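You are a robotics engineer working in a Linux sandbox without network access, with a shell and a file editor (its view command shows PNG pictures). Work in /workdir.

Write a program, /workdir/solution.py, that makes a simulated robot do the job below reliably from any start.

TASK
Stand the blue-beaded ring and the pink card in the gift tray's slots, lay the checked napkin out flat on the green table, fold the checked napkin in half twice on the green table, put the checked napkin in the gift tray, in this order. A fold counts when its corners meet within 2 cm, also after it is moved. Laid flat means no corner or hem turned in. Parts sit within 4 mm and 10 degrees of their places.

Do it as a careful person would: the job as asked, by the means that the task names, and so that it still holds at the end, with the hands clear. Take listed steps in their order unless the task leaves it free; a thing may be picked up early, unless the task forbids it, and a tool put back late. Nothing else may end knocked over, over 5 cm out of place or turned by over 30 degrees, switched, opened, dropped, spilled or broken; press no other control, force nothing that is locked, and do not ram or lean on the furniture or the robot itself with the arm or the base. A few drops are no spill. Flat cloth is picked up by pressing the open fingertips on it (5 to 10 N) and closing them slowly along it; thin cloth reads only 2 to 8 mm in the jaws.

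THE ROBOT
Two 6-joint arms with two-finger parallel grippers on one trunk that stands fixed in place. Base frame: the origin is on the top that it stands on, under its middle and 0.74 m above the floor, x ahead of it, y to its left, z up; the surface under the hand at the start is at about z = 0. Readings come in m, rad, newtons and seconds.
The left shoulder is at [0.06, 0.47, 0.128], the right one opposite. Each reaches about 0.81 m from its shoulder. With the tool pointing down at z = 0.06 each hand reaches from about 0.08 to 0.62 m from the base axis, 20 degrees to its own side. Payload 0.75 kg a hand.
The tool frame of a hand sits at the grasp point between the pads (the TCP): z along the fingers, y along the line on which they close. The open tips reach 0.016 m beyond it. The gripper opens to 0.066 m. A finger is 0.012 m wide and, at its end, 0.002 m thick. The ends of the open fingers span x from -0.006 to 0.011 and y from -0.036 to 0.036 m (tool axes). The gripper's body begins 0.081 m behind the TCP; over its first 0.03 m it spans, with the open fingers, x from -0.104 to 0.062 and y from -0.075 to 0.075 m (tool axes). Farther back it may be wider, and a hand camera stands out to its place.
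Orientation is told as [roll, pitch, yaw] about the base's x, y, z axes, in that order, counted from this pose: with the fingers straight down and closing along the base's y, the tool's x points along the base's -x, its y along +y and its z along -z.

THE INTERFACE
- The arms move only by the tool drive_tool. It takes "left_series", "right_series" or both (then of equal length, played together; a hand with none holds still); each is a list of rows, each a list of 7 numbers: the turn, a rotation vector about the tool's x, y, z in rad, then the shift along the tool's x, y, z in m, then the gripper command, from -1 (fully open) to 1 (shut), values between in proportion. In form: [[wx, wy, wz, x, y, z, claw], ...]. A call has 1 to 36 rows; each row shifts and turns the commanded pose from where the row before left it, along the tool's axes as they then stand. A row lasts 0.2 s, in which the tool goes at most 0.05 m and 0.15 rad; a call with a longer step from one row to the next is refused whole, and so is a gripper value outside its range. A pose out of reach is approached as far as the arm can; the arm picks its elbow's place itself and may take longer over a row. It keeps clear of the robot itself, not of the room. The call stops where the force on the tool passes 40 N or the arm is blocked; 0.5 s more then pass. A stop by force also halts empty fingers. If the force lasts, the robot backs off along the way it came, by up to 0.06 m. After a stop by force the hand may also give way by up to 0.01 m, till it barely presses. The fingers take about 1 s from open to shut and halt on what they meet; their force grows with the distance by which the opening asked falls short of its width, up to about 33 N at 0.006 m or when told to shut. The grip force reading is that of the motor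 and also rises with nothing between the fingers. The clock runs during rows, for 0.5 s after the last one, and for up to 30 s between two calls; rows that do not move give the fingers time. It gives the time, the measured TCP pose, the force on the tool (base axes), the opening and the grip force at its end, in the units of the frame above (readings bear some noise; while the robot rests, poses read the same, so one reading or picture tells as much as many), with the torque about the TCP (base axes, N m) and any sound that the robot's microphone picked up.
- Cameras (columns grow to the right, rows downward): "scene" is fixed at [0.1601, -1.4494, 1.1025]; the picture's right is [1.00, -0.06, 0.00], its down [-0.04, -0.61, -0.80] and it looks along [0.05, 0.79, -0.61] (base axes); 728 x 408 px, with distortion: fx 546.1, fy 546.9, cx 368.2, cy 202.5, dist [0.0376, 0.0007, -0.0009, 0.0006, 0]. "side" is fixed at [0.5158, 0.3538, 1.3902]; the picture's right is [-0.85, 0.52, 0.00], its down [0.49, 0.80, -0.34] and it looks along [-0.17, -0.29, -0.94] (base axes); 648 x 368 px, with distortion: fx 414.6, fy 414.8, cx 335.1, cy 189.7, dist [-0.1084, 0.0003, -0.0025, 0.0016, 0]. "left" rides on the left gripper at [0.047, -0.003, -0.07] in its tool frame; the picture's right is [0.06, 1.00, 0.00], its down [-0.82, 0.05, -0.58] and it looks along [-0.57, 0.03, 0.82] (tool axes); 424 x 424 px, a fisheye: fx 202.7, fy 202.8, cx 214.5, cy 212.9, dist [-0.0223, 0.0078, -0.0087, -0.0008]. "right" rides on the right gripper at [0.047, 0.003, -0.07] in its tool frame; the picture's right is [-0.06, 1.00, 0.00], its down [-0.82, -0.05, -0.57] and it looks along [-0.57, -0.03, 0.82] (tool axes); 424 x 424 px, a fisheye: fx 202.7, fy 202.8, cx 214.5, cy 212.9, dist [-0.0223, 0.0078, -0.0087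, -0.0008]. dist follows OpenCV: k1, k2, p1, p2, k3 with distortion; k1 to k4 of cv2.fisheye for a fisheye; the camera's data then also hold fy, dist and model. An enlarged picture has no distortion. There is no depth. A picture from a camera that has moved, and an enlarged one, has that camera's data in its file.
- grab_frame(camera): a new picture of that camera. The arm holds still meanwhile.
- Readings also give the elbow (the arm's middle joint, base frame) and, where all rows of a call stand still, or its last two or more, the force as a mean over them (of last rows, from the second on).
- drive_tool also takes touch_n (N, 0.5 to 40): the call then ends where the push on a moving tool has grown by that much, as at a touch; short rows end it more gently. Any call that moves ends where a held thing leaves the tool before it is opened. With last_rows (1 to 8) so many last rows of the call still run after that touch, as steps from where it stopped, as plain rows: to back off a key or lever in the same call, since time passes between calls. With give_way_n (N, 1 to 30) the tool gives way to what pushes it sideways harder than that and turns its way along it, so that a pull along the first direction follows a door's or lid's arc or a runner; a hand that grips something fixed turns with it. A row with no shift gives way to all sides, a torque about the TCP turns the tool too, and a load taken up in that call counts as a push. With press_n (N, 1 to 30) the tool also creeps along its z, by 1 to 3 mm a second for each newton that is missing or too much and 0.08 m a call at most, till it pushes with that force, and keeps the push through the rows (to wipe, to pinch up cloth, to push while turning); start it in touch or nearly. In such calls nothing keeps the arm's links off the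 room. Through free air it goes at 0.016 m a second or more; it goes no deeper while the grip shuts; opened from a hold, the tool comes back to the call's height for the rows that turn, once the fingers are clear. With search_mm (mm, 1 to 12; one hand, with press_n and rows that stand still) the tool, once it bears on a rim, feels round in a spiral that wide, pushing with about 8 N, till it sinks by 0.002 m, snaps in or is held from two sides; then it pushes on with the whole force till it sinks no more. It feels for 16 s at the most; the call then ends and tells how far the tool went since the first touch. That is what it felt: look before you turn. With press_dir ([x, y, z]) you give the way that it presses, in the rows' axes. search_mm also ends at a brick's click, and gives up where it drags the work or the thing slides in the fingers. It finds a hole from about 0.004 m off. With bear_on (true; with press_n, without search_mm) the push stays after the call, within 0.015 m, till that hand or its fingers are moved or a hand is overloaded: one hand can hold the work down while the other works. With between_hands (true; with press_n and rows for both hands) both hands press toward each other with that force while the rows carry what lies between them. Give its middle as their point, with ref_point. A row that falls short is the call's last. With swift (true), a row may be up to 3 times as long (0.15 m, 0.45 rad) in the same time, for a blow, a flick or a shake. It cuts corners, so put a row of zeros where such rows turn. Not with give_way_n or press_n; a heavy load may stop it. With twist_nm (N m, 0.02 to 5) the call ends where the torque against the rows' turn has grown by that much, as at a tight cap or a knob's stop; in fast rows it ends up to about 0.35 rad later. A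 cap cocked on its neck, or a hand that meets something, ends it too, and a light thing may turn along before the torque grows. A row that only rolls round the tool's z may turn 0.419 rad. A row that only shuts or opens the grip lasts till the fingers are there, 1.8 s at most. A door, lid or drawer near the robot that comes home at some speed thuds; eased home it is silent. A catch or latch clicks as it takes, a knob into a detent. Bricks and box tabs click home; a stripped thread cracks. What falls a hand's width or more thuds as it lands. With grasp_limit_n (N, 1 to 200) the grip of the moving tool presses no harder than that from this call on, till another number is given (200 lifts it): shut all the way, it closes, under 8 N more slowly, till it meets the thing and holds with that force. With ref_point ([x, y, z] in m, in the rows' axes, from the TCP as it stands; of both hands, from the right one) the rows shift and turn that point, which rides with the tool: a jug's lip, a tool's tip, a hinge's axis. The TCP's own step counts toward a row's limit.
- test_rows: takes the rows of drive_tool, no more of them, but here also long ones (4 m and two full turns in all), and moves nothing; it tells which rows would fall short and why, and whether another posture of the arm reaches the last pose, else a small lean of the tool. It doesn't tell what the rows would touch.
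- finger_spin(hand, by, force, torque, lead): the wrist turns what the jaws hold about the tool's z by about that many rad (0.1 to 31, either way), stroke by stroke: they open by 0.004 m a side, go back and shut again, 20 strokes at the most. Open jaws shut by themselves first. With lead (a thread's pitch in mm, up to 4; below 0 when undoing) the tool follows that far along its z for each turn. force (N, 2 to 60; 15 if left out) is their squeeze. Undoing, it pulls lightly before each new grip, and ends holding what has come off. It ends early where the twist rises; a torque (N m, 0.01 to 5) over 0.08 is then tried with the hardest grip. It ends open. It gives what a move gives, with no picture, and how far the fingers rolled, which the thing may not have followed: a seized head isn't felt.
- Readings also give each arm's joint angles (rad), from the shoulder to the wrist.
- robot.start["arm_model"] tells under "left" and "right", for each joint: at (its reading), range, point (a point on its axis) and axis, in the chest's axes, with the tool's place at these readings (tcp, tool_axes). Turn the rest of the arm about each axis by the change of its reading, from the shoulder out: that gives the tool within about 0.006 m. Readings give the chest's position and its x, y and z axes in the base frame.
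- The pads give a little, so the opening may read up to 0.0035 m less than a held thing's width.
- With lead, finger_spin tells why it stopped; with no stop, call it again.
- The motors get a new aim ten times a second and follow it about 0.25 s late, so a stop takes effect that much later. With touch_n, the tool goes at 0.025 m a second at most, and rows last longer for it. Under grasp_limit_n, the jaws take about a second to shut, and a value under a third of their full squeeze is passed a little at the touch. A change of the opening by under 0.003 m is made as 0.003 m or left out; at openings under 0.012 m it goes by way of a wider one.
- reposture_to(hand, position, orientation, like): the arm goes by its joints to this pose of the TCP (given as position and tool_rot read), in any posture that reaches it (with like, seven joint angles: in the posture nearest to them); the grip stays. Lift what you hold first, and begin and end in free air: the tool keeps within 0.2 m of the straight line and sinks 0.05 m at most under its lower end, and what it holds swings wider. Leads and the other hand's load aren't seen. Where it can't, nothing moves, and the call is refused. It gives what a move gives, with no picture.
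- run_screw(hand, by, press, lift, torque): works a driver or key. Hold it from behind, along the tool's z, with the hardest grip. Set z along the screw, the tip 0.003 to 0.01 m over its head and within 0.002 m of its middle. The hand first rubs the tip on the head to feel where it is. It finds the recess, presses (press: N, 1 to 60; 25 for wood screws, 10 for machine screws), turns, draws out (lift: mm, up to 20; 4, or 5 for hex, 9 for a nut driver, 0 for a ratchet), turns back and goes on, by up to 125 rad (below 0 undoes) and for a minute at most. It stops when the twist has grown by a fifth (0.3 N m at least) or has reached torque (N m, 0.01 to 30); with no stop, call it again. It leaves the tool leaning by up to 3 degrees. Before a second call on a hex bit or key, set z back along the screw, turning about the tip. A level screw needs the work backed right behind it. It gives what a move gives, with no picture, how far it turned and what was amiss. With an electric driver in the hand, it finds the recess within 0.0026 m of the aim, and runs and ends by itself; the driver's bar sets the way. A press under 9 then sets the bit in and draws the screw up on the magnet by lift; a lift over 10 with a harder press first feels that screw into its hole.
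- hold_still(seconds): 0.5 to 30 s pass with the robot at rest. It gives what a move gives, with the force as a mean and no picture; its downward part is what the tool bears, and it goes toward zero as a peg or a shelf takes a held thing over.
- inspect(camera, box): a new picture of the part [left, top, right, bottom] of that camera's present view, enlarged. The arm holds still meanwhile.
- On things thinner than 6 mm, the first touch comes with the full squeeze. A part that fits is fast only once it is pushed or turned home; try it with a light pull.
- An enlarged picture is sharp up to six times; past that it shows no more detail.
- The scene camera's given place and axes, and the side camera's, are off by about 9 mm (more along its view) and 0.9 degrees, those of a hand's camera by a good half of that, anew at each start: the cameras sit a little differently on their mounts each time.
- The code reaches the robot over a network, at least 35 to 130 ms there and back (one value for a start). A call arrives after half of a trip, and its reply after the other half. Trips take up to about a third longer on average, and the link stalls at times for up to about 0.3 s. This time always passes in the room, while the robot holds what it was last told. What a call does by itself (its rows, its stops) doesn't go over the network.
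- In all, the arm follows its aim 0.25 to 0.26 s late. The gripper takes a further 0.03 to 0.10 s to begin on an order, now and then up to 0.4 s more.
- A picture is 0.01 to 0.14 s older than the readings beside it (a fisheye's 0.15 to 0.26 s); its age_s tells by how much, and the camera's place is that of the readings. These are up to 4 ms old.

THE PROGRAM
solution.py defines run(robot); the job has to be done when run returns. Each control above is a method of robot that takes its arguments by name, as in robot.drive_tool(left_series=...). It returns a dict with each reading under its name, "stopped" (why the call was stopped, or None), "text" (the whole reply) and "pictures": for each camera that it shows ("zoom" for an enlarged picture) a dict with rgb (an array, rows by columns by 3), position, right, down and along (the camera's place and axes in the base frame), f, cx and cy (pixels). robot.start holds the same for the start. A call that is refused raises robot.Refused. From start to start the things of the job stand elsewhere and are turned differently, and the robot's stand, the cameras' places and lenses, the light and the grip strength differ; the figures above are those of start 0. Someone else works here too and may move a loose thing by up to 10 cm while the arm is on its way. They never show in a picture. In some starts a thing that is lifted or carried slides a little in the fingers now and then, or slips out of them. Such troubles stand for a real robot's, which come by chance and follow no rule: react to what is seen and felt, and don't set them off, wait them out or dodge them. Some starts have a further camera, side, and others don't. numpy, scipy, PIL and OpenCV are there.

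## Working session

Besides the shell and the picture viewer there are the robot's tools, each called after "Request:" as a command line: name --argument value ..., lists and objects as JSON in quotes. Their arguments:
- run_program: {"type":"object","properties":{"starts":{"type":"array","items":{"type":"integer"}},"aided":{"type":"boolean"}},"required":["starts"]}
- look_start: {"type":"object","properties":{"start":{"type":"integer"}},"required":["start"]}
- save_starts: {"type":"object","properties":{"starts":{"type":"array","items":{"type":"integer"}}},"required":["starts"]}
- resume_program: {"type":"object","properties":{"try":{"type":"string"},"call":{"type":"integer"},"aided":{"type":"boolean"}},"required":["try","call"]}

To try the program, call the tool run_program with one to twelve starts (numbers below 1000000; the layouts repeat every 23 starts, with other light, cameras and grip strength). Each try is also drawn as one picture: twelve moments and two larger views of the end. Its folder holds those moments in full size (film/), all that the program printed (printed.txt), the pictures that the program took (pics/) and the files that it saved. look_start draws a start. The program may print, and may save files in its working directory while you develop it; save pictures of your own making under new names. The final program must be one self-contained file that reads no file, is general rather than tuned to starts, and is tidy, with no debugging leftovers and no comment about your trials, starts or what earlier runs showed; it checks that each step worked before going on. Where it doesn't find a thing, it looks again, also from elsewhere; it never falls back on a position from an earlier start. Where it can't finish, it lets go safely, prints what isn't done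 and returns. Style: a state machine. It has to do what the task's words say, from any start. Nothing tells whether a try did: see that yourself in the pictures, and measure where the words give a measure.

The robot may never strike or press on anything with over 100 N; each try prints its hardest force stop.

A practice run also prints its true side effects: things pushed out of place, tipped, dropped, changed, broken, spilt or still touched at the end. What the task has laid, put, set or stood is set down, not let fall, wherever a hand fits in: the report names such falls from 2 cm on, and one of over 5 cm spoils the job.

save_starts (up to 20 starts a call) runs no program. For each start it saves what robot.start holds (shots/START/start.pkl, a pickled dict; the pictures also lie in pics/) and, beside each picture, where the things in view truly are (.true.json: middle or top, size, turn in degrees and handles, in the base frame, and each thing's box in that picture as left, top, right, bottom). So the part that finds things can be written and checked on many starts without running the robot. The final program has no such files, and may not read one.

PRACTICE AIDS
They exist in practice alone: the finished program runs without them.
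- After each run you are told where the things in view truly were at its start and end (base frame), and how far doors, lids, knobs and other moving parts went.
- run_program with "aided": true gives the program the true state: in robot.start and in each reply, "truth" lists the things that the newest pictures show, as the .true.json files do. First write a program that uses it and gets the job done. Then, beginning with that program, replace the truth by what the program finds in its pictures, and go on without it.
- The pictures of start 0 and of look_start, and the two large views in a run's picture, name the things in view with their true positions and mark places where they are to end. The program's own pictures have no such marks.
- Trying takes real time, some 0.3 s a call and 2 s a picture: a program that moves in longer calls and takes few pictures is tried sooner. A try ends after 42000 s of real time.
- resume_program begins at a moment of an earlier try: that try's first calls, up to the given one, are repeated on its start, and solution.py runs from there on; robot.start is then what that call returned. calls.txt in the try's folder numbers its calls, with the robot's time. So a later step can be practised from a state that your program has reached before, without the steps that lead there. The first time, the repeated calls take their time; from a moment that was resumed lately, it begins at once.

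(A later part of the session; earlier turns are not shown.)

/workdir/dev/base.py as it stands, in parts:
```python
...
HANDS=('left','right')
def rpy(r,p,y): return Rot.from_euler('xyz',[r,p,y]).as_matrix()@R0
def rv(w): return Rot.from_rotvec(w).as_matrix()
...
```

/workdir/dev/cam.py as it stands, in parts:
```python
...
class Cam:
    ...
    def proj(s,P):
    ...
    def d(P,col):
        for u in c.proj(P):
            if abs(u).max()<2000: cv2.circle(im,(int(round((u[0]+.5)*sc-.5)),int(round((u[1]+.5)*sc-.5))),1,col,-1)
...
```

View /workdir/pics/m.png

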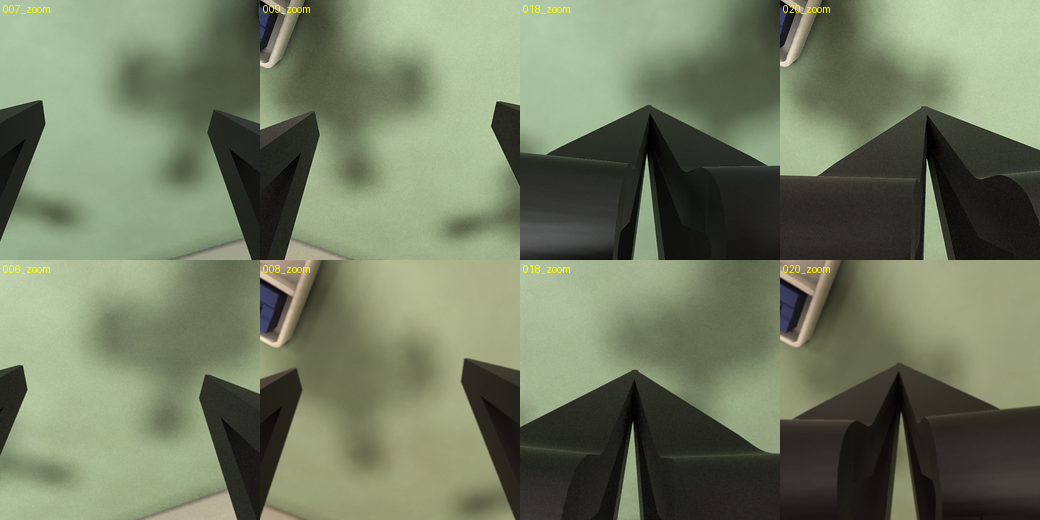

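```bash
cd /workdir/dev && cat > fingerfit.py <<'E'
from cam import *
from scipy.ndimage import map_coordinates, gaussian_filter
from scipy.optimize import least_squares
from scipy.sparse import lil_matrix
cams=[]
def intool(pic,read,h):
    c=Cam(pic); R=rpy(*read[h+'_tool_rot']); p=np.array(read[h+'_position'])
    return c.at(R.T@(c.p-p),R.T@c.R)
for s in range(23):
    st=pickle.load(open(f'/workdir/shots/{s}/start.pkl','rb'))
    for h in HANDS:
        v=[(intool(st['pictures'][h],st,h),0.066)]
        if s in(3,5):
            for e in pickle.load(open(f'/workdir/runs/005_start{s}/log.pkl','rb'))['log']:
                if e['cam']==h and e['tag']=='g' and e['read'][h+'_grip_width']>0.01: v.append((intool(e['pic'],e['read'],h),e['read'][h+'_grip_width']))
                if e['cam']==h and 'zoom' in e and e['read'][h+'_grip_width']>0.01: v.append((intool(e['zoom'],e['read'],h),e['read'][h+'_grip_width']))
        cams.append(v)
print([(round(w,4)) for c,w in cams[6]],cams[0][0][0].p,cams[1][0][0].p,cams[0][0][0].R,cams[1][0][0].R)
# corners: a0,a1 (outer edge on camera side), b0,b1 (tip edge), c0,c1 (far inner edge)
M0=np.array([[.006,.002,.016],[.012,.018,-.02],[.006,0,.016],[-.006,0,.016],[-.006,0,.016],[-.016,0,-.03]])
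def pts(M,w):
    o=[]
    for sg in(1,-1):
        for k,(n,t0,t1,N) in enumerate(((8,.12,1,[0,1,1]),(4,.25,.75,[0,-1,1]),(10,.1,1,[-1,-1,0]))):
            a,b=M[2*k]+[0,w/2,0],M[2*k+1]+[0,w/2,0]; t=np.linspace(t0,t1,n)[:,None]
            m=np.array([1,sg,1]); o.append(((a+(b-a)*t)*m,np.tile((b-a)*m,(n,1)),np.tile(np.array(N)*m,(n,1))))
    return [np.concatenate(x) for x in zip(*o)]
def search(c,L,P,D,N,rad):
    u=c.proj(P); t=c.proj(P+D*1e-2)-u; t/=np.linalg.norm(t,axis=1,keepdims=True); n=np.c_[-t[:,1],t[:,0]]
    n*=np.sign(((c.proj(P+N*1e-3)-u)*n).sum(1))[:,None]
    k=np.arange(-rad-4,rad+4.01,0.5); S=u[:,None]+n[:,None]*k[None,:,None]
    G=map_coordinates(L,[S[...,1],S[...,0]],order=1,mode='nearest'); d=G[:,6:]-G[:,:-6]
    sc=d*(G[:,:-6]<75); i=np.argmax(sc[:,5:-5],1)+5; r=np.arange(len(P))
    w=np.stack([np.maximum(d[r,i+o]-0.5*d[r,i],0) for o in range(-5,6)],1)
    off=k[i+3]+0.5*(w*np.arange(-5,6)).sum(1)/np.maximum(w.sum(1),1e-9)
    return (sc[r,i]>25)&(u>2).all(1)&(u<421).all(1),u+n*off[:,None],n
Ls=[[gaussian_filter(c.rgb.astype(float).mean(2),.6) for c,w in v] for v in cams]
def tips(c,L):
    from scipy.ndimage import label
    lab,_=label(L<62); o=[]
    for seed,sg in(((395,255),1),((30,255),-1)):
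        r=lab[seed[1]-25:seed[1]+25,seed[0]-25:seed[0]+25]; m=lab==np.bincount(r[r>0]).argmax(); m[:140]=0; m[240:]=0
        if sg>0: m[:,:215]=0; m[:,360:]=0
        else: m[:,215:]=0; m[:,:70]=0
        y,x=np.nonzero(m); i=np.argmin(y+sg*x*0.7); o.append([x[i],y[i]])
    return np.array(o,float)
X=np.zeros((46,6)); M=M0.copy()
for i,v in enumerate(cams):
    c=v[0][0]; t=tips(c,Ls[i][0]); P=np.array([[.006,.034,.016],[.006,-.034,.016]])
    X[i,:3]=least_squares(lambda x:np.r_[(c.at(c.p+x,c.R).proj(P)-t).ravel(),x/.01],np.zeros(3)).x
print('init',X.mean(0),X.std(0))
at=lambda c,x:c.at(c.p+x[:3],rv(x[3:])@c.R)
for rad in(14,8,4,3,2):
    O=[]
    for i,v in enumerate(cams):
        for j,(c,w) in enumerate(v):
            P,D,N=pts(M,w); ok,U,n=search(at(c,X[i]),Ls[i][j],P,D,N,rad*c.f[0]/202); O.append((i,c,w,ok,U,n))
    def f(z):
        Mm=z[:18].reshape(6,3); Xx=z[18:].reshape(46,6)
        r=[((at(c,Xx[i]).proj(pts(Mm,w)[0])-U)*n).sum(1)*ok*202/c.f[0] for i,c,w,ok,U,n in O]
        return np.r_[np.concatenate(r),(Xx/([.004]*3+[.006]*3)).ravel()*.3,((Mm-M0)/[.02,.02,.002]).ravel()*.3]
    S=lil_matrix((len(O)*44+276+18,18+276)); S[:,:18]=1
    for k,o in enumerate(O): S[k*44:k*44+44,18+6*o[0]:24+6*o[0]]=1
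    for k in range(276): S[len(O)*44+k,18+k]=1
    r=least_squares(f,np.r_[M.ravel(),X.ravel()],jac_sparsity=S,loss='soft_l1',f_scale=.5,x_scale=.005,max_nfev=12,tr_options=dict(atol=1e-9,btol=1e-9)); M=r.x[:18].reshape(6,3); X=r.x[18:].reshape(46,6)
    e=r.fun[:len(O)*44].reshape(-1,44); print(rad,'mad',1.48*np.median(abs(e[e!=0])),(e!=0).mean())
print(M*1e3); print(np.round(np.median(e,0),1)); print('mean',X.mean(0)*1e3,'sd',X.std(0)*1e3)
for i in(6,7,8,9,10,11,12,13): print(i//2,X[i]*1e3)
im=[]
for i in(2,7,11):
    c=at(cams[i][0][0],X[i]); a=cv2.resize(c.rgb,None,fx=3,fy=3,interpolation=cv2.INTER_CUBIC)
    for u in c.proj(pts(M,.066)[0]): cv2.circle(a,tuple(np.round((u+.5)*3-.5).astype(int)),1,(255,0,0),-1)
    im.append(a[450:900,150:1150])
cv2.imwrite('/workdir/pics/m.png',np.vstack(im)[...,::-1])
E
OMP_NUM_THREADS=1 python3 fingerfit.py
```

```text
[0.066, 0.0661, 0.0661, 0.0431, 0.0199] [ 0.0474 -0.0042 -0.0706] [ 0.0466  0.0029 -0.071 ] [[ 0.0606 -0.8157 -0.5753]
 [ 0.9982  0.049   0.0357]
 [-0.0009 -0.5764  0.8172]] [[-0.0581 -0.8164 -0.5746]
 [ 0.9983 -0.0479 -0.033 ]
 [-0.0006 -0.5756  0.8178]]
init [-0.004   0.0013 -0.0003  0.      0.      0.    ] [0.0069 0.0048 0.0096 0.     0.     0.    ]
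14 mad 0.421243351147159 0.9127565982404692
8 mad 0.19624996858831054 0.906891495601173
4 mad 0.16139493166574007 0.8152492668621701
3 mad 0.16548638902460017 0.8907624633431085
2 mad 0.16616895385203292 0.8944281524926686
[[  8.8714   4.437   16.823 ]
 [ 18.6313  18.5862 -25.2289]
 [  2.7666   0.2907  16.004 ]
 [ -3.7108  -0.5353  15.0822]
 [ -0.3185   0.2138  15.5636]
 [-16.1952   4.5508 -29.6845]]
[ 0.   0.   0.  -0.   0.   0.   0.   0.   0.  -0.  -0.   0.  -0.   0.   0.   0.   0.   0.   0.   0.   0.   0.   0.   0.   0.   0.  -0.   0.   0.  -0.   0.1
 -0.  -0.   0.1  0.   0.   0.   0.   0.   0.  -0.   0.   0.   0. ]
mean [-1.3906  1.7076  0.1828  2.3112  5.7341  1.2446] sd [ 7.3151  5.9212  6.8698 12.3252 24.3601 10.0531]
3 [ 1.5152 -1.4485 -6.8625  7.3545  3.7036 10.8769]
3 [ 1.1125 -7.1304 -1.055   9.8479  7.1766  4.5417]
4 [  0.5242   2.0144   2.649   -8.289  -11.9166  -5.0059]
4 [-4.1172 -0.8806 -0.2309 -0.4    -6.5876 -3.9441]
5 [  2.966    4.3785   1.0059   0.3924 -10.6211   7.9999]
5 [ 3.9374  2.0096 -7.5574 10.0603  0.2298  6.2299]
6 [-7.5589 -1.9093  3.9451  5.0131 -6.0434 -2.7479]
6 [ 3.3096  2.3807 -3.6137  1.4734  0.8283  0.8637]
```

```bash
cd /workdir/dev && python3 - <<'E'
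s=open('fingerfit.py').read()
s=s.replace("M0=np.array([[.006,.002,.016],[.012,.018,-.02],[.006,0,.016],[-.006,0,.016],[-.006,0,.016],[-.016,0,-.03]])",
"""M0=np.array([.004,.001,.016,-.004,0,.014,.016,-.016,.004])
def full(m): return np.array([[m[0],m[4]+m[1],m[2]],[m[5],m[6],-.025],[m[0],m[4],m[2]],[m[3],m[4],m[2]],[m[3],m[4],m[2]],[m[7],m[8],-.03]])""")
s=s.replace("def pts(M,w):\n","def pts(M,w):\n    M=full(M)\n")
s=s.replace("z[:18].reshape(6,3)","z[:9]").replace("z[18:]","z[9:]").replace("r.x[:18].reshape(6,3)","r.x[:9]").replace("r.x[18:]","r.x[9:]").replace("276+18,18+276","276+9,9+276").replace("S[:,:18]","S[:,:9]").replace("18+6*o[0]:24+6*o[0]","9+6*o[0]:15+6*o[0]").replace(",18+k]",",9+k]").replace("(Mm-M0)/[.02,.02,.002]","(Mm-M0)/.02")
s=s.replace("lab,_=label(L<62)","lab,_=label(L<70)").replace("[[.006,.034,.016],[.006,-.034,.016]]","[[.004,.034,.016],[.004,-.034,.016]]")
s=s.replace("print('init',X.mean(0),X.std(0))","""bad=(abs(X[:,:3])>0.016).any(1); print('bad',np.nonzero(bad)[0]); cams=[c for c,b in zip(cams,bad) if not b]; Ls=[c for c,b in zip(Ls,bad) if not b]; X=X[~bad]; NC=len(X)
print('init',X.mean(0),X.std(0))""").replace("reshape(46,6)","reshape(NC,6)").replace("276","(6*NC)").replace("(14,8,4,3,2)","(6,4,3,2,2,2)").replace("max_nfev=12","max_nfev=25")
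s=s.replace("print(M*1e3)","print(full(M)*1e3);print('median',np.median(X,0)*1e3, np.sort(abs(X[:,3:]).max(1))[-6:])")
open('fingerfit.py','w').write(s)
E
OMP_NUM_THREADS=1 python3 fingerfit.py | tail -28
```

```text
 [ 0.9983 -0.0479 -0.033 ]
 [-0.0006 -0.5756  0.8178]]
bad [ 3  5 14 19 21 23 29 32 33 41 43]
init [-0.0043 -0.0003 -0.0017  0.      0.      0.    ] [0.0041 0.0035 0.0061 0.     0.     0.    ]
6 mad 0.1574498299942423 0.8845811051693404
4 mad 0.14494549662685768 0.9197860962566845
3 mad 0.1537170660750576 0.9215686274509803
2 mad 0.1568084554435036 0.9197860962566845
2 mad 0.15600100764447983 0.9206773618538324
2 mad 0.15538523712619648 0.9202317290552585
[[  8.4705   2.613   16.3469]
 [ 17.0068  19.7831 -25.    ]
 [  8.4705   0.076   16.3469]
 [ -1.1391   0.076   16.3469]
 [ -1.1391   0.076   16.3469]
 [-17.9713   4.7362 -30.    ]]
median [ 0.3774 -0.7848  0.7631 -1.3287  0.4259  0.2083] [0.0114 0.0124 0.0137 0.0138 0.0155 0.0378]
[ 0.   0.   0.   0.   0.   0.   0.   0.   0.   0.   0.  -0.  -0.   0.   0.  -0.   0.   0.   0.   0.   0.   0.   0.  -0.  -0.1 -0.  -0.  -0.   0.  -0.   0.
  0.   0.   0.   0.   0.   0.   0.   0.   0.  -0.  -0.   0.  -0. ]
mean [-0.1114 -0.5692  0.0613 -0.4759 -0.3168  0.9352] sd [3.5826 2.5178 5.0179 7.9072 4.2041 9.2849]
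3 [-0.8614  2.0852  2.8127 -7.8144 -9.4389 -4.6726]
3 [-5.8986 -0.7848 -0.3379  0.0483  1.9121 -2.9074]
4 [  1.7652   4.4358   1.3082   0.802  -11.2934   8.4912]
4 [ 2.6948  2.1272 -7.3289 11.3687  0.4259  6.6428]
5 [-9.1262 -1.9363  4.0413  4.6219 -0.0477 -2.9608]
5 [ 1.7594  2.4368 -3.6182  1.8519  5.6236  1.6408]
6 [ 1.2888 -1.0688 -2.5877 -3.6232 -3.1016  3.0658]
6 [ 0.7577 -2.9254 -1.5025 -6.0754 -2.5409 -7.4153]
```

View /workdir/pics/m.png

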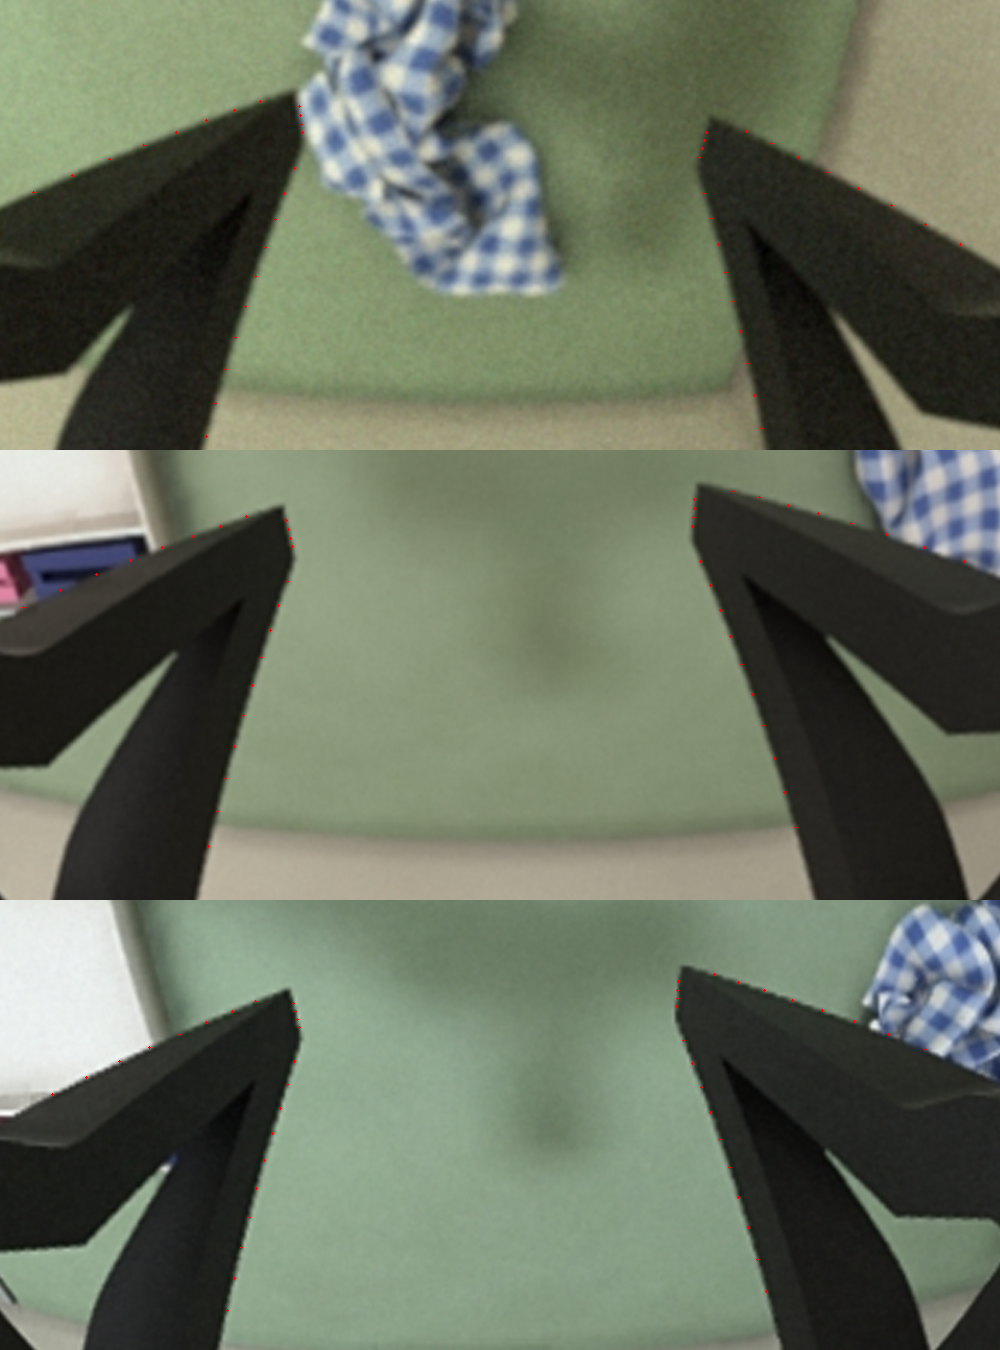

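```bash
mkdir -p /workdir/src && cd /workdir/src && cat > a_head.py <<'E'
"""Pack the gift tray: ring and card into their slots, napkin spread, folded twice and laid in.

Lengths are in metres and angles in radians, all in the base frame unless a name says otherwise.
"""
import itertools
from collections import namedtuple

import cv2
import numpy as np
from scipy import ndimage
from scipy.optimize import least_squares
from scipy.spatial.transform import Rotation

X, Y, Z = np.eye(3)
OPEN = 0.066                                # widest opening of the jaws
TIP = np.array([0.0035, 0.0, 0.016])        # middle of the fingertips, in the tool frame
DOWN = np.diag([-1.0, 1.0, -1.0])           # tool axes with the fingers straight down


class Trouble(Exception):
    """A step did not work out."""


# ---------------------------------------------------------------------------- geometry

Pose = namedtuple("Pose", "p R")


def norm(v):
    return np.linalg.norm(v, axis=-1)


def unit(v):
    v = np.asarray(v, float)
    return v / np.maximum(norm(v), 1e-12)[..., None]


def rot(w):
    return cv2.Rodrigues(np.asarray(w, float))[0]


def rotvec(R):
    return Rotation.from_matrix(R).as_rotvec()


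def nearest_rotation(M):
    u, _, v = np.linalg.svd(M)
    return u @ v


def wrap(angle, period=2 * np.pi):
    return (angle + period / 2) % period - period / 2


def heading(angle):
    return np.array([np.cos(angle), np.sin(angle), 0.0])


def bearing(v):
    return np.arctan2(v[1], v[0])


def at_height(p, z):
    return np.array([p[0], p[1], z], float)


def attitude(yaw, lean=0.0, toward=None):
    """Tool axes turned by yaw about the vertical, the fingers leaning toward a bearing."""
    toward = yaw if toward is None else toward
    return rot(lean * heading(toward - np.pi / 2)) @ rot(yaw * Z) @ DOWN


def by_tip(tip, R):
    """The tool pose that puts the fingertips at a point."""
    return Pose(np.asarray(tip, float) - R @ TIP, R)


def shifted(pose, by):
    return Pose(pose.p + by, pose.R)


def blend(a, b, t):
    return Pose(a.p + (b.p - a.p) * t, rot(rotvec(b.R @ a.R.T) * t) @ a.R)


def rectangle(centre, yaw, size, z):
    """Corners, counter-clockwise, of a level rectangle whose first side runs along yaw."""
    signs = np.array([[-1, -1], [1, -1], [1, 1], [-1, 1]]) * np.asarray(size) / 2
    return at_height(centre, z) + signs @ [heading(yaw), heading(yaw + np.pi / 2)]
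E
cat > b_arm.py <<'E'
from a_head import *

# ---------------------------------------------------------------------------- arms


class Arm:
    """One arm: its kinematics, the errors of its readings, and what it was last told."""

    JOINTS = [0, 1, 3, 4, 5, 6]
    # Spread of the errors: joint zeros, place and tilt of the base, place and turn of the camera.
    SPREAD = np.array([0.03] * 6 + [0.003] * 3 + [0.003] * 2 + [0.006] * 3 + [0.007] * 3)
    FRICTION_LAG = np.array([0.004, 0.010, 0.008, 0.004, 0.004, 0.004])

    def __init__(self, start, name):
        self.name = name
        self.side = 1 if name == "left" else -1
        model = start["arm_model"][name]
        chest, axes = np.array(start["chest position"]), np.array(start["chest axes"])
        self.zero = np.array(model["at"])[self.JOINTS]
        self.limits = np.array(model["range"])[self.JOINTS]
        self.points = np.array(model["point"])[self.JOINTS] @ axes + chest
        self.axes = unit(np.array(model["axis"])[self.JOINTS] @ axes)
        self.tool = Pose(np.array(model["tcp"]) @ axes + chest,
                         nearest_rotation((np.array(model["tool_axes"]) @ axes).T))
        self.shoulder = self.points[1]
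        self.errors = np.zeros(len(self.SPREAD))
        self.read(start)
        camera = camera_pose(start["pictures"][name])
        self.mount = Pose(self.reading.R.T @ (camera.p - self.reading.p), self.reading.R.T @ camera.R)
        self.bias = np.zeros(6)
        self.width = OPEN if self.gap > OPEN - 0.003 else self.gap
        self.take_reading_as_command()

    def read(self, reply):
        self.reading = Pose(np.array(reply[self.name + "_position"]),
                            Rotation.from_euler("xyz", reply[self.name + "_tool_rot"]).as_matrix() @ DOWN)
        self.q = self.joints_of(self.reading, np.array(reply[self.name + "_joint angles"])[self.JOINTS])
        self.gap = reply[self.name + "_grip_width"]
        self.force = np.array(reply.get(self.name + "_mean force", reply[self.name + "_force"]))

    def take_reading_as_command(self):
        self.command, self.goal, self.way = self.reading, self.q, np.zeros(6)

    def chain(self, q):
        """Tool pose, and a point and the direction of each joint's axis, at these joint angles."""
        R, t = np.eye(3), np.zeros(3)
        points, axes = np.empty((6, 3)), np.empty((6, 3))
        for j in range(6):
            points[j], axes[j] = R @ self.points[j] + t, R @ self.axes[j]
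            R = R @ rot(self.axes[j] * (q[j] - self.zero[j]))
            t = points[j] - R @ self.points[j]
        return Pose(R @ self.tool.p + t, R @ self.tool.R), points, axes

    def invert(self, pose, seed):
        """Joint angles next to the seed that come nearest to a pose, and by how much they miss it."""
        q = np.array(seed, float)
        for _ in range(25):
            (p, R), points, axes = self.chain(q)
            miss = np.r_[pose.p - p, 0.2 * rotvec(pose.R @ R.T)]
            if norm(miss) < 1e-6:
                break
            J = np.r_[np.cross(axes, p - points).T, 0.2 * axes.T]
            step = np.linalg.solve(J.T @ J + 1e-6 * np.eye(6), J.T @ miss)
            q += step * min(1.0, 0.5 / np.abs(step).max())
        return q, norm(miss)

    def joints_of(self, reading, seed):
        q, miss = self.invert(reading, seed)
        return q if miss < 1e-4 and np.abs(q - seed).max() < 0.005 else np.array(seed)

    def pose_at(self, q, errors=None):
        """Where the tool truly is when the joints read q."""
        e = self.errors if errors is None else errors
        p, R = self.chain(q + e[:6])[0]
        tilt = rot([e[9], e[10], 0.0])
        return Pose(self.shoulder + tilt @ (p - self.shoulder) + e[6:9], tilt @ R)

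    def mount_with(self, errors):
        return Pose(self.mount.p + errors[11:14], rot(errors[14:17]) @ self.mount.R)

    def camera_at(self, q, errors=None):
        e = self.errors if errors is None else errors
        tool, mount = self.pose_at(q, e), self.mount_with(e)
        return Pose(tool.p + tool.R @ mount.p, tool.R @ mount.R)

    @property
    def pose(self):
        return self.pose_at(self.q)

    @property
    def aim(self):
        return self.pose_at(self.goal)

    @property
    def tip(self):
        p, R = self.pose
        return p + R @ TIP

    def posture_for(self, pose):
        """A first guess of the joint angles: elbow up, forearm unrolled, wrist bent down."""
        out = pose.p - 0.2 * pose.R[:, 2] - self.shoulder
        sense = self.axes[0, 2]
        q = np.array([sense * bearing(out), 0.0, 1.5, 0.0, 1.5, 0.0])
        R = self.chain(q)[0].R
        swing = np.cross(R[:, 2], pose.R[:, 2])
        R = rot(unit(swing) * np.arctan2(norm(swing), R[:, 2] @ pose.R[:, 2])) @ R
        q[5] = np.sign(self.axes[5] @ self.tool.R[:, 2]) * rotvec(R.T @ pose.R)[2]
        return q

    def solve(self, pose, seed=None):
        """The joint readings at which the tool truly has this pose, or None if it can't."""
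        e = self.errors
        untilt = rot([-e[9], -e[10], 0.0])
        ideal = Pose(self.shoulder + untilt @ (pose.p - self.shoulder - e[6:9]), untilt @ pose.R)
        q, miss = self.invert(ideal, self.posture_for(ideal) if seed is None else seed + e[:6])
        q -= e[:6]
        if seed is None:
            q[5] = wrap(q[5])
        return q if miss < 1e-4 and self.margin(q) > 0 else None

    def margin(self, q):
        """How far a posture is from the joints' ends, a straight elbow and a straight wrist."""
        ends = min((q - self.limits[:, 0]).min(), (self.limits[:, 1] - q).min()) - 0.05
        return min(ends, q[2] - 0.4, q[4] - 0.2)

    def row_to(self, q, width):
        """The drive row that takes the joints to q, leading them by what friction holds them back."""
        self.way = np.clip(self.way + (q - self.goal) / 0.001, -1, 1)
        old, new = self.command, self.chain(q + self.bias + self.way * self.FRICTION_LAG)[0]
        self.goal, self.command, self.width = q, new, width
        row = np.r_[rotvec(old.R.T @ new.R), old.R.T @ (new.p - old.p), 1 - 2 * width / OPEN]
        return [float(v) for v in row]


def camera_pose(data):
    axes = np.array([data["right"], data["down"], data["along"]], float)
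    return Pose(np.array(data["position"], float), nearest_rotation(axes.T))
E
cat > c_picture.py <<'E'
from b_arm import *

# ---------------------------------------------------------------------------- pictures


class View:
    """A hand camera's lens at a pose: maps between points and pixels."""

    def __init__(self, data, pose):
        self.p, self.R = pose
        self.focal = np.array([data["f"], data.get("fy", data["f"])])
        self.centre = np.array([data["cx"], data["cy"]])
        self.fisheye = data["dist"] if data.get("model") == "fisheye" else None

    def stretch(self, angle):
        k, a = self.fisheye, np.minimum(angle * angle, 1.7)
        return 1 + a * (k[0] + a * (k[1] + a * (k[2] + a * k[3])))

    def project(self, points):
        c = (np.asarray(points, float) - self.p) @ self.R
        if self.fisheye is None:
            return c[..., :2] / np.maximum(c[..., 2:], 1e-6) * self.focal + self.centre
        angle = np.arctan2(norm(c[..., :2]), c[..., 2])
        return unit(c[..., :2]) * (angle * self.stretch(angle))[..., None] * self.focal + self.centre

    def rays(self, pixels):
        xy = (np.asarray(pixels, float) - self.centre) / self.focal
        if self.fisheye is None:
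            return unit(np.concatenate([xy, np.ones_like(xy[..., :1])], -1)) @ self.R.T
        angle = radius = norm(xy)
        for _ in range(8):
            angle = radius / self.stretch(angle)
        return np.concatenate([unit(xy) * np.sin(angle)[..., None], np.cos(angle)[..., None]], -1) @ self.R.T

    def on_level(self, pixels, z):
        """Where the pixels' rays meet the level z; far away for rays that miss it."""
        rays = self.rays(pixels)
        return self.p + rays * ((z - self.p[2]) / np.minimum(rays[..., 2], -1e-3))[..., None]


class Picture:
    """A hand camera's picture, its colours told relative to the green of the table."""

    def __init__(self, arm, data, green=None):
        self.arm, self.data, self.width = arm, data, arm.gap
        camera = camera_pose(data)
        R = camera.R @ arm.mount.R.T
        self.q = arm.joints_of(Pose(camera.p - R @ arm.mount.p, R), arm.q)
        rgb = ndimage.gaussian_filter(data["rgb"].astype(np.float32), (0.7, 0.7, 0)) + 2
        self.green = table_green(rgb) if green is None else green
        self.rgb = rgb / self.green.astype(np.float32)
        self.light = self.rgb[..., 1]
        self.red = np.log(self.rgb[..., 0] / self.light)
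        self.blue = np.log(self.rgb[..., 2] / self.light)

    def view(self, errors=None):
        return View(self.data, self.arm.camera_at(self.q, errors))

    def view_from_tool(self, errors=None):
        return View(self.data, self.arm.mount_with(self.arm.errors if errors is None else errors))

    def shows(self, pixels):
        height, width = self.light.shape
        inside = (pixels > 3).all(-1) & (pixels < [width - 4, height - 4]).all(-1)
        if self.data.get("model") == "fisheye":
            inside &= norm(pixels - [self.data["cx"], self.data["cy"]]) < 0.485 * width
        return inside


def table_green(rgb):
    rgb = rgb[::3, ::3].reshape(-1, 3)
    red, blue = np.log(rgb[:, 0] / rgb[:, 1]), np.log(rgb[:, 2] / rgb[:, 1])
    green = (rgb[:, 1] > 70) & (blue < -0.1) & (blue > -0.48) & (red > -0.25) & (red < -0.45 * blue - 0.1)
    return np.median(rgb[green if green.any() else slice(None)], axis=0)


def sample(image, pixels):
    return ndimage.map_coordinates(image, [pixels[..., 1], pixels[..., 0]], order=1, mode="nearest")


def pixels_of(mask):
    return np.argwhere(mask)[:, ::-1].astype(float)


def blobs(mask, least):
    """The connected parts of a mask with at least so many pixels, largest first."""
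    labels, count = ndimage.label(mask)
    sizes = np.bincount(labels.ravel(), minlength=count + 1)[1:]
    return [labels == i + 1 for i in np.argsort(-sizes) if sizes[i] >= least]


Outline = namedtuple("Outline", "points along outward")


def straight_outline(a, b, outward, count, trim=0.08):
    t = np.linspace(trim, 1 - trim, count)[:, None]
    return Outline(a + (b - a) * t, np.tile(unit(b - a), (count, 1)), np.tile(outward, (count, 1)))


def joined(outlines):
    return Outline(*(np.concatenate(part) for part in zip(*outlines)))


Edges = namedtuple("Edges", "pixels normals step")


def find_edges(view, outline, image, reach):
    """Next to each point of an outline, the place where the image rises most steeply outward."""
    start = view.project(outline.points)
    along = unit(view.project(outline.points + 1e-4 * outline.along) - start)
    normals = along[:, ::-1] * [-1, 1]
    normals *= np.sign(((view.project(outline.points + 1e-4 * outline.outward) - start) * normals).sum(1))[:, None]
    offsets = np.arange(-reach - 4, reach + 4.01, 0.5)
    profile = sample(image, start[:, None] + normals[:, None] * offsets[:, None])
    rise = profile[:, 6:] - profile[:, :-6]
    rows, best = np.arange(len(start))[:, None], np.argmax(rise[:, 5:-5], axis=1)[:, None] + 5
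    around = np.arange(-5, 6)
    weights = np.maximum(rise[rows, best + around] - rise[rows, best] / 2, 0)
    offset = offsets[best[:, 0] + 3] + 0.5 * (weights @ around) / np.maximum(weights.sum(1), 1e-9)
    return Edges(start + normals * offset[:, None], normals, rise[rows, best][:, 0])


def edge_misses(view, points, edges):
    return ((view.project(points) - edges.pixels) * edges.normals).sum(1)
E
cat > d_calib.py <<'E'
from c_picture import *

# ---------------------------------------------------------------------------- calibration

TRAY_SIZE = np.array([0.300, 0.250])        # its first side runs from the napkin's bed to the slots
TRAY_RIM = 0.0285                           # height of the rounded rim's outline


def finger_outline(width):
    """Edges of both fingers as their own camera sees them, in the tool frame."""
    edges = [([0.0085, 0.0026, 0.0163], [0.0170, 0.0198, -0.025], [0, 1, 1], 8, 0.1),
             ([0.0085, 0.0001, 0.0163], [-0.0011, 0.0001, 0.0163], [0, -1, 1], 4, 0.25),
             ([-0.0011, 0.0001, 0.0163], [-0.0180, 0.0047, -0.030], [-1, -1, 0], 10, 0.1)]
    return joined(straight_outline((a + Y * width / 2) * mirror, (b + Y * width / 2) * mirror,
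                                   mirror * outward, count, trim)
                  for mirror in (np.array([1, 1, 1]), np.array([1, -1, 1]))
                  for a, b, outward, count, trim in edges)


def fit_camera_to_fingers(pictures):
    """Shift an arm's camera till the fingers lie where its pictures show them; returns their edges."""
    first, arm = pictures[0], pictures[0].arm
    backlit = np.minimum(np.percentile([p.light for p in pictures], 80, axis=0), 0.7)
    outline = finger_outline(first.width)
    blurred = ndimage.gaussian_filter(backlit, 2.0)
    view = first.view_from_tool(np.zeros_like(arm.errors))
    steps = np.arange(-0.018, 0.0181, 0.0015)
    shifts = np.array(list(itertools.product(steps, repeat=3)))[:, None]
    contrast = sum(sign * sample(blurred, view.project(outline.points + sign * 0.0012 * outline.outward - shifts))
                   for sign in (1, -1))
    arm.errors[11:14] = shifts[np.argmax(contrast.sum(1)), 0]
    for reach in (5, 2):
        edges = find_edges(first.view_from_tool(), outline, backlit, reach)

        def misses(mount):
            view = first.view_from_tool(np.r_[arm.errors[:11], mount])
            return np.r_[edge_misses(view, outline.points, edges) / 0.2, mount / Arm.SPREAD[11:]]

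        arm.errors[11:] = least_squares(misses, arm.errors[11:], loss="soft_l1", x_scale=0.005).x
    return first, outline.points, edges


def table_outline(table):
    """The table's four edges; table holds its yaw and how far each edge lies along its normal."""
    normals = [heading(table[0] + k * np.pi / 2) for k in range(4)]
    corners = [normals[k] * table[1 + k] + normals[k - 1] * table[1 + (k - 1) % 4] for k in range(4)]
    return joined(straight_outline(corners[k], corners[(k + 1) % 4], normals[k], 40, 0.02) for k in range(4))


def tray_outline(tray):
    """The tray's rim; tray holds its x, y and yaw. Outward is away from the table's green."""
    corners = rectangle(tray, tray[2], TRAY_SIZE + 0.0008, TRAY_RIM)
    return joined(straight_outline(corners[k], corners[(k + 1) % 4], heading(tray[2] + (k + 1) * np.pi / 2), 16)
                  for k in range(4))


def green_edges(picture, outline, reach):
    """Edges where the table's green ends, and which of them are clearly seen."""
    view = picture.view()
    edges = find_edges(view, outline, picture.red, reach)
    near = edges.pixels[:, None] + edges.normals[:, None] * np.arange(-4, 5)[:, None]
    clear = (edges.step > 0.05) & (sample(picture.light, near).min(1) > 0.42) & picture.shows(edges.pixels)
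    clear &= (np.abs(sample(picture.red, near[:, 0])) < 0.04) & (np.abs(sample(picture.blue, near[:, 0])) < 0.05)
    return edges, clear


def tray_edges(picture, tray, reach):
    outline = tray_outline(tray)
    edges, clear = green_edges(picture, outline, reach)
    return edges, clear & (((picture.view().p - outline.points) * outline.outward).sum(1) > 0.01)


def is_table(picture):
    return (np.abs(picture.red) < 0.05) & (np.abs(picture.blue) < 0.06) & (picture.light > 0.3)


def is_navy(picture):
    return (picture.blue > 0.6) & (picture.light < 0.7) & (picture.light > 0.15)


def is_pink(picture):
    return (picture.red > 0.65) & (picture.blue > 0.3) & (picture.light > 0.2)


def guess_table(pictures):
    """Rough edges of the table, from how far its green reaches in the pictures."""
    seen = [p.view().on_level(pixels_of(ndimage.binary_erosion(is_table(p), iterations=2))[::5], 0)
            for p in pictures]
    table = [0.0]
    for k in range(4):
        normal = heading(k * np.pi / 2)
        reaches = []
        for picture, points in zip(pictures, seen):
            camera = picture.view().p
            points = points[norm(points - camera) < 3 * camera[2]]
            if len(points) > 100:
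                reaches.append(np.percentile(points @ normal, 99.7))
        table.append(np.sort(reaches)[-2:].mean())
    return np.array(table)


def guess_tray(pictures):
    """Rough x, y and yaw of the tray, from the picture that shows its two slotted blocks best."""
    best, tray = 0, None
    for picture in pictures:
        view = picture.view()
        found = [[view.on_level(pixels_of(blob), 0.03) for blob in blobs(mask, 60)[:4]]
                 for mask in (is_navy(picture), is_pink(picture))]
        for navy, pink in itertools.product(*found):
            areas = [cv2.contourArea(cv2.convexHull(block[:, :2].astype(np.float32))) for block in (navy, pink)]
            a, b = navy.mean(0), pink.mean(0)
            score = min(len(navy), len(pink)) / (0.1 + abs(norm(a - b) - 0.115) / 0.01)
            if 0.08 < norm(a - b) < 0.15 and min(areas) > 0.002 and max(areas) < 0.007 and score > best:
                yaw = bearing(a - b) - np.pi / 2
                best, tray = score, np.r_[((a + b) / 2 - 0.122 * heading(yaw))[:2], yaw]
    return tray


def calibrate(arms, pictures, tray):
    """Fit the arms' errors, the table's edges and the tray's place to the pictures.

    Returns the table, the tray and the typical miss in pixels."""
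    fingers = [fit_camera_to_fingers([p for p in pictures if p.arm is arm]) for arm in arms]
    size = len(Arm.SPREAD)
    x = np.r_[np.concatenate([arm.errors for arm in arms]), guess_table(pictures), tray]
    prior = np.r_[np.zeros(2 * size), x[2 * size:]]
    spread = np.r_[Arm.SPREAD, Arm.SPREAD, [0.1] * 8]

    def split(x):
        return {arms[0]: x[:size], arms[1]: x[size:2 * size]}, x[2 * size:-3], x[-3:]

    def misses(x):
        errors, table, tray = split(x)
        points = np.r_[table_outline(table).points, tray_outline(tray).points]
        parts = [edge_misses(p.view(errors[p.arm]), points[clear], edges) / 0.5 for p, clear, edges in seen]
        parts += [edge_misses(p.view_from_tool(errors[p.arm]), tips, edges) / 0.15 for p, tips, edges in fingers]
        return np.concatenate(parts + [(x - prior) / spread])

    for reach, tolerance in ((24, 8), (14, 4), (7, 2), (3, 1)):
        errors, table, tray = split(x)
        seen = []
        for picture in pictures:
            found, clear = zip(green_edges(picture, table_outline(table), reach), tray_edges(picture, tray, reach))
            clear = np.concatenate(clear)
            seen.append((picture, clear, Edges(*(np.concatenate(part)[clear] for part in zip(*found)))))
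        fit = least_squares(misses, x, loss="cauchy", f_scale=tolerance, x_scale=spread, max_nfev=8)
        x = fit.x
        errors, table, tray = split(x)
        for arm in arms:
            arm.errors = errors[arm].copy()
    count = sum(clear.sum() for _, clear, _ in seen)
    return table, tray, 0.5 * np.median(np.abs(fit.fun[:count]))
E
cd /workdir/dev && cat > test_calib_offline.py <<'E'
import sys,pickle,time; sys.path.insert(0,'/workdir/src')
from d_calib import *
np.set_printoptions(precision=4,suppress=True,linewidth=160)
for s in (3,4,5,6):
    D=pickle.load(open(f'/workdir/runs/004_start{s}/log.pkl','rb')); arms={h:Arm(D['start'],h) for h in('left','right')}
    ref=None
    for sel in (slice(0,44),slice(0,16),slice(16,32)):
        pics=[]
        for a in arms.values(): a.errors[:]=0
        for e in D['log'][sel]:
            a=arms[e['cam']]; a.read(e['read']); pics.append(Picture(a,e['pic']))
        t=time.process_time(); tray=guess_tray(pics); g=guess_table(pics)
        table,tray2,m=calibrate(list(arms.values()),pics,tray)
        test=[(a,a.solve(by_tip([x,a.side*y,0.0],attitude(0)))) for a in arms.values() for x,y in((.3,.4),(.4,.1),(.2,.2))] if ref is None else test
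        P=np.array([a.pose_at(q).p for a,q in test]); R=[a.pose_at(q).R for a,q in test]
        if ref is None: ref=P,R
        print(s,'guess',tray,g[1:],'->',table,tray2,'miss %.2f'%m,'t %.1f'%(time.process_time()-t)); print('     dev mm',np.round(norm(P-ref[0])*1e3,1),'dz',np.round((P-ref[0])[:,2]*1e3,1),'deg',np.round([np.degrees(norm(rotvec(a@b.T))) for a,b in zip(R,ref[1])],2),'base',np.round(np.r_[arms['left'].errors[6:9],arms['right'].errors[6:9]]*1e3,1))
E
OMP_NUM_THREADS=1 python3 test_calib_offline.py
```

```text
3 guess [ 0.3275 -0.323  -0.0458] [0.791  0.6368 0.096  0.6183] -> [0.0046 0.7488 0.6291 0.078  0.6234] [ 0.338  -0.3311  0.0048] miss 0.21 t 10.3
     dev mm [0. 0. 0. 0. 0. 0.] dz [0. 0. 0. 0. 0. 0.] deg [0. 0. 0. 0. 0. 0.] base [ 0.2  1.2  2.2 -0.2 -1.1  0.2]
3 guess [ 0.3275 -0.323  -0.0458] [0.7394 0.6224 0.0914 0.6183] -> [0.0046 0.7492 0.63   0.0762 0.6229] [ 0.3388 -0.3294  0.0062] miss 0.20 t 5.6
     dev mm [2.4 1.4 1.2 1.3 1.4 1.7] dz [1.5 1.1 0.9 0.2 0.3 0.2] deg [0.14 0.19 0.24 0.09 0.07 0.07] base [ 0.2 -0.3  4.4 -0.2  0.3  0.2]
3 guess [ 0.3213 -0.3204 -0.0429] [0.7839 0.6368 0.0285 0.6101] -> [0.0023 0.75   0.6301 0.0795 0.621 ] [ 0.3382 -0.3301  0.0039] miss 0.17 t 4.0
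     dev mm [3.  3.  4.  1.3 1.3 1.1] dz [1.  0.9 1.5 0.7 1.  0.7] deg [0.1  0.16 0.24 0.18 0.18 0.16] base [ 0.2 -0.4  2.8 -0.1  0.5  0.8]
4 guess [ 0.3136 -0.3616 -0.0756] [0.7399 0.5768 0.089  0.6476] -> [0.0003 0.746  0.5786 0.0798 0.6721] [ 0.3346 -0.3796  0.0008] miss 0.18 t 9.7
     dev mm [0. 0. 0. 0. 0. 0.] dz [0. 0. 0. 0. 0. 0.] deg [0. 0. 0. 0. 0. 0.] base [ 0.2 -1.3  4.6 -0.2  1.4  0.1]
4 guess [ 0.3136 -0.3616 -0.0756] [0.731  0.5742 0.0846 0.6384] -> [0.0004 0.7492 0.5808 0.0794 0.6703] [ 0.338  -0.3783  0.0024] miss 0.17 t 4.4
     dev mm [2.8 2.5 1.7 3.6 1.7 3.9] dz [ 0.7 -0.7  0.6  3.5  1.   3.4] deg [0.09 0.12 0.14 0.41 0.15 0.35] base [ 0.2  0.9  6.7 -0.3 -0.9  8.1]
4 guess [ 0.3076 -0.3588 -0.1235] [0.7284 0.5753 0.0035 0.6435] -> [ 0.0018  0.7458  0.5785 -0.0929  0.6738] [ 0.3337 -0.3788  0.    ] miss 0.16 t 4.3
     dev mm [0.9 1.9 1.2 2.4 3.3 2.3] dz [ 0.2 -0.2 -0.   1.9  2.6  1.8] deg [0.27 0.25 0.27 0.29 0.18 0.16] base [ 0.2 -2.   5.5 -0.3  2.2  1.1]
5 guess [ 0.3296 -0.3154 -0.0144] [0.8402 0.6089 0.0945 0.5926] -> [-0.0114  0.7435  0.6326  0.086   0.6216] [ 0.3278 -0.3335 -0.0104] miss 0.25 t 11.9
     dev mm [0. 0. 0. 0. 0. 0.] dz [0. 0. 0. 0. 0. 0.] deg [0. 0. 0. 0. 0. 0.] base [-0.1  0.3  2.9  0.2 -0.3  1.6]
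5 guess [ 0.331  -0.3222 -0.0207] [0.7448 0.602  0.0788 0.5873] -> [-0.0029  0.7428  0.6322  0.0897  0.6249] [ 0.3283 -0.3312 -0.0003] miss 0.19 t 3.9
     dev mm [4.4 4.2 4.9 3.7 4.8 4.6] dz [-0.9  2.2 -0.   3.2  3.   3.3] deg [0.2  0.37 0.35 0.73 0.69 0.72] base [-0.   1.7  1.2  0.  -1.6  6.1]
5 guess [ 0.3296 -0.3154 -0.0144] [0.8364 0.6089 0.0391 0.5831] -> [-0.0149  0.7444  0.6353  0.0944  0.6145] [ 0.3276 -0.3257 -0.0177] miss 0.20 t 3.4
     dev mm [2.2 1.6 2.5 9.6 8.5 9.1] dz [-0.2 -0.4 -0.4  0.5  1.   0.4] deg [0.16 0.05 0.05 0.63 0.61 0.48] base [-0.2 -0.3  1.3  0.3 13.   2.4]
6 guess [ 0.3328 -0.3389  0.0071] [0.7754 0.6223 0.0771 0.6297] -> [0.0039 0.7399 0.6279 0.086  0.6287] [ 0.329  -0.3297  0.0044] miss 0.19 t 9.7
     dev mm [0. 0. 0. 0. 0. 0.] dz [0. 0. 0. 0. 0. 0.] deg [0. 0. 0. 0. 0. 0.] base [-0.1  0.5 -0.3  0.1 -0.5  0. ]
6 guess [ 0.3328 -0.3389  0.0071] [0.7424 0.619  0.0667 0.6297] -> [0.0019 0.7391 0.6273 0.0852 0.6279] [ 0.3282 -0.3294  0.0033] miss 0.17 t 3.8
     dev mm [1.3 0.9 0.6 3.  2.  2.6] dz [ 1.  -0.2  0.3  1.3  1.5  1.1] deg [0.07 0.06 0.1  0.17 0.11 0.14] base [-0.1  0.   1.7  0.1 -0.   2.4]
6 guess [ 0.3342 -0.3348  0.0047] [0.7741 0.6217 0.0303 0.6182] -> [0.0015 0.74   0.6291 0.0871 0.6216] [ 0.3286 -0.328   0.0008] miss 0.15 t 4.3
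     dev mm [1.8 0.7 1.6 2.2 2.1 2.5] dz [1.5 0.5 1.6 0.2 0.3 0.1] deg [0.15 0.1  0.12 0.13 0.13 0.14] base [-0.  -0.9  3.1  0.1  0.9 -0.8]
```

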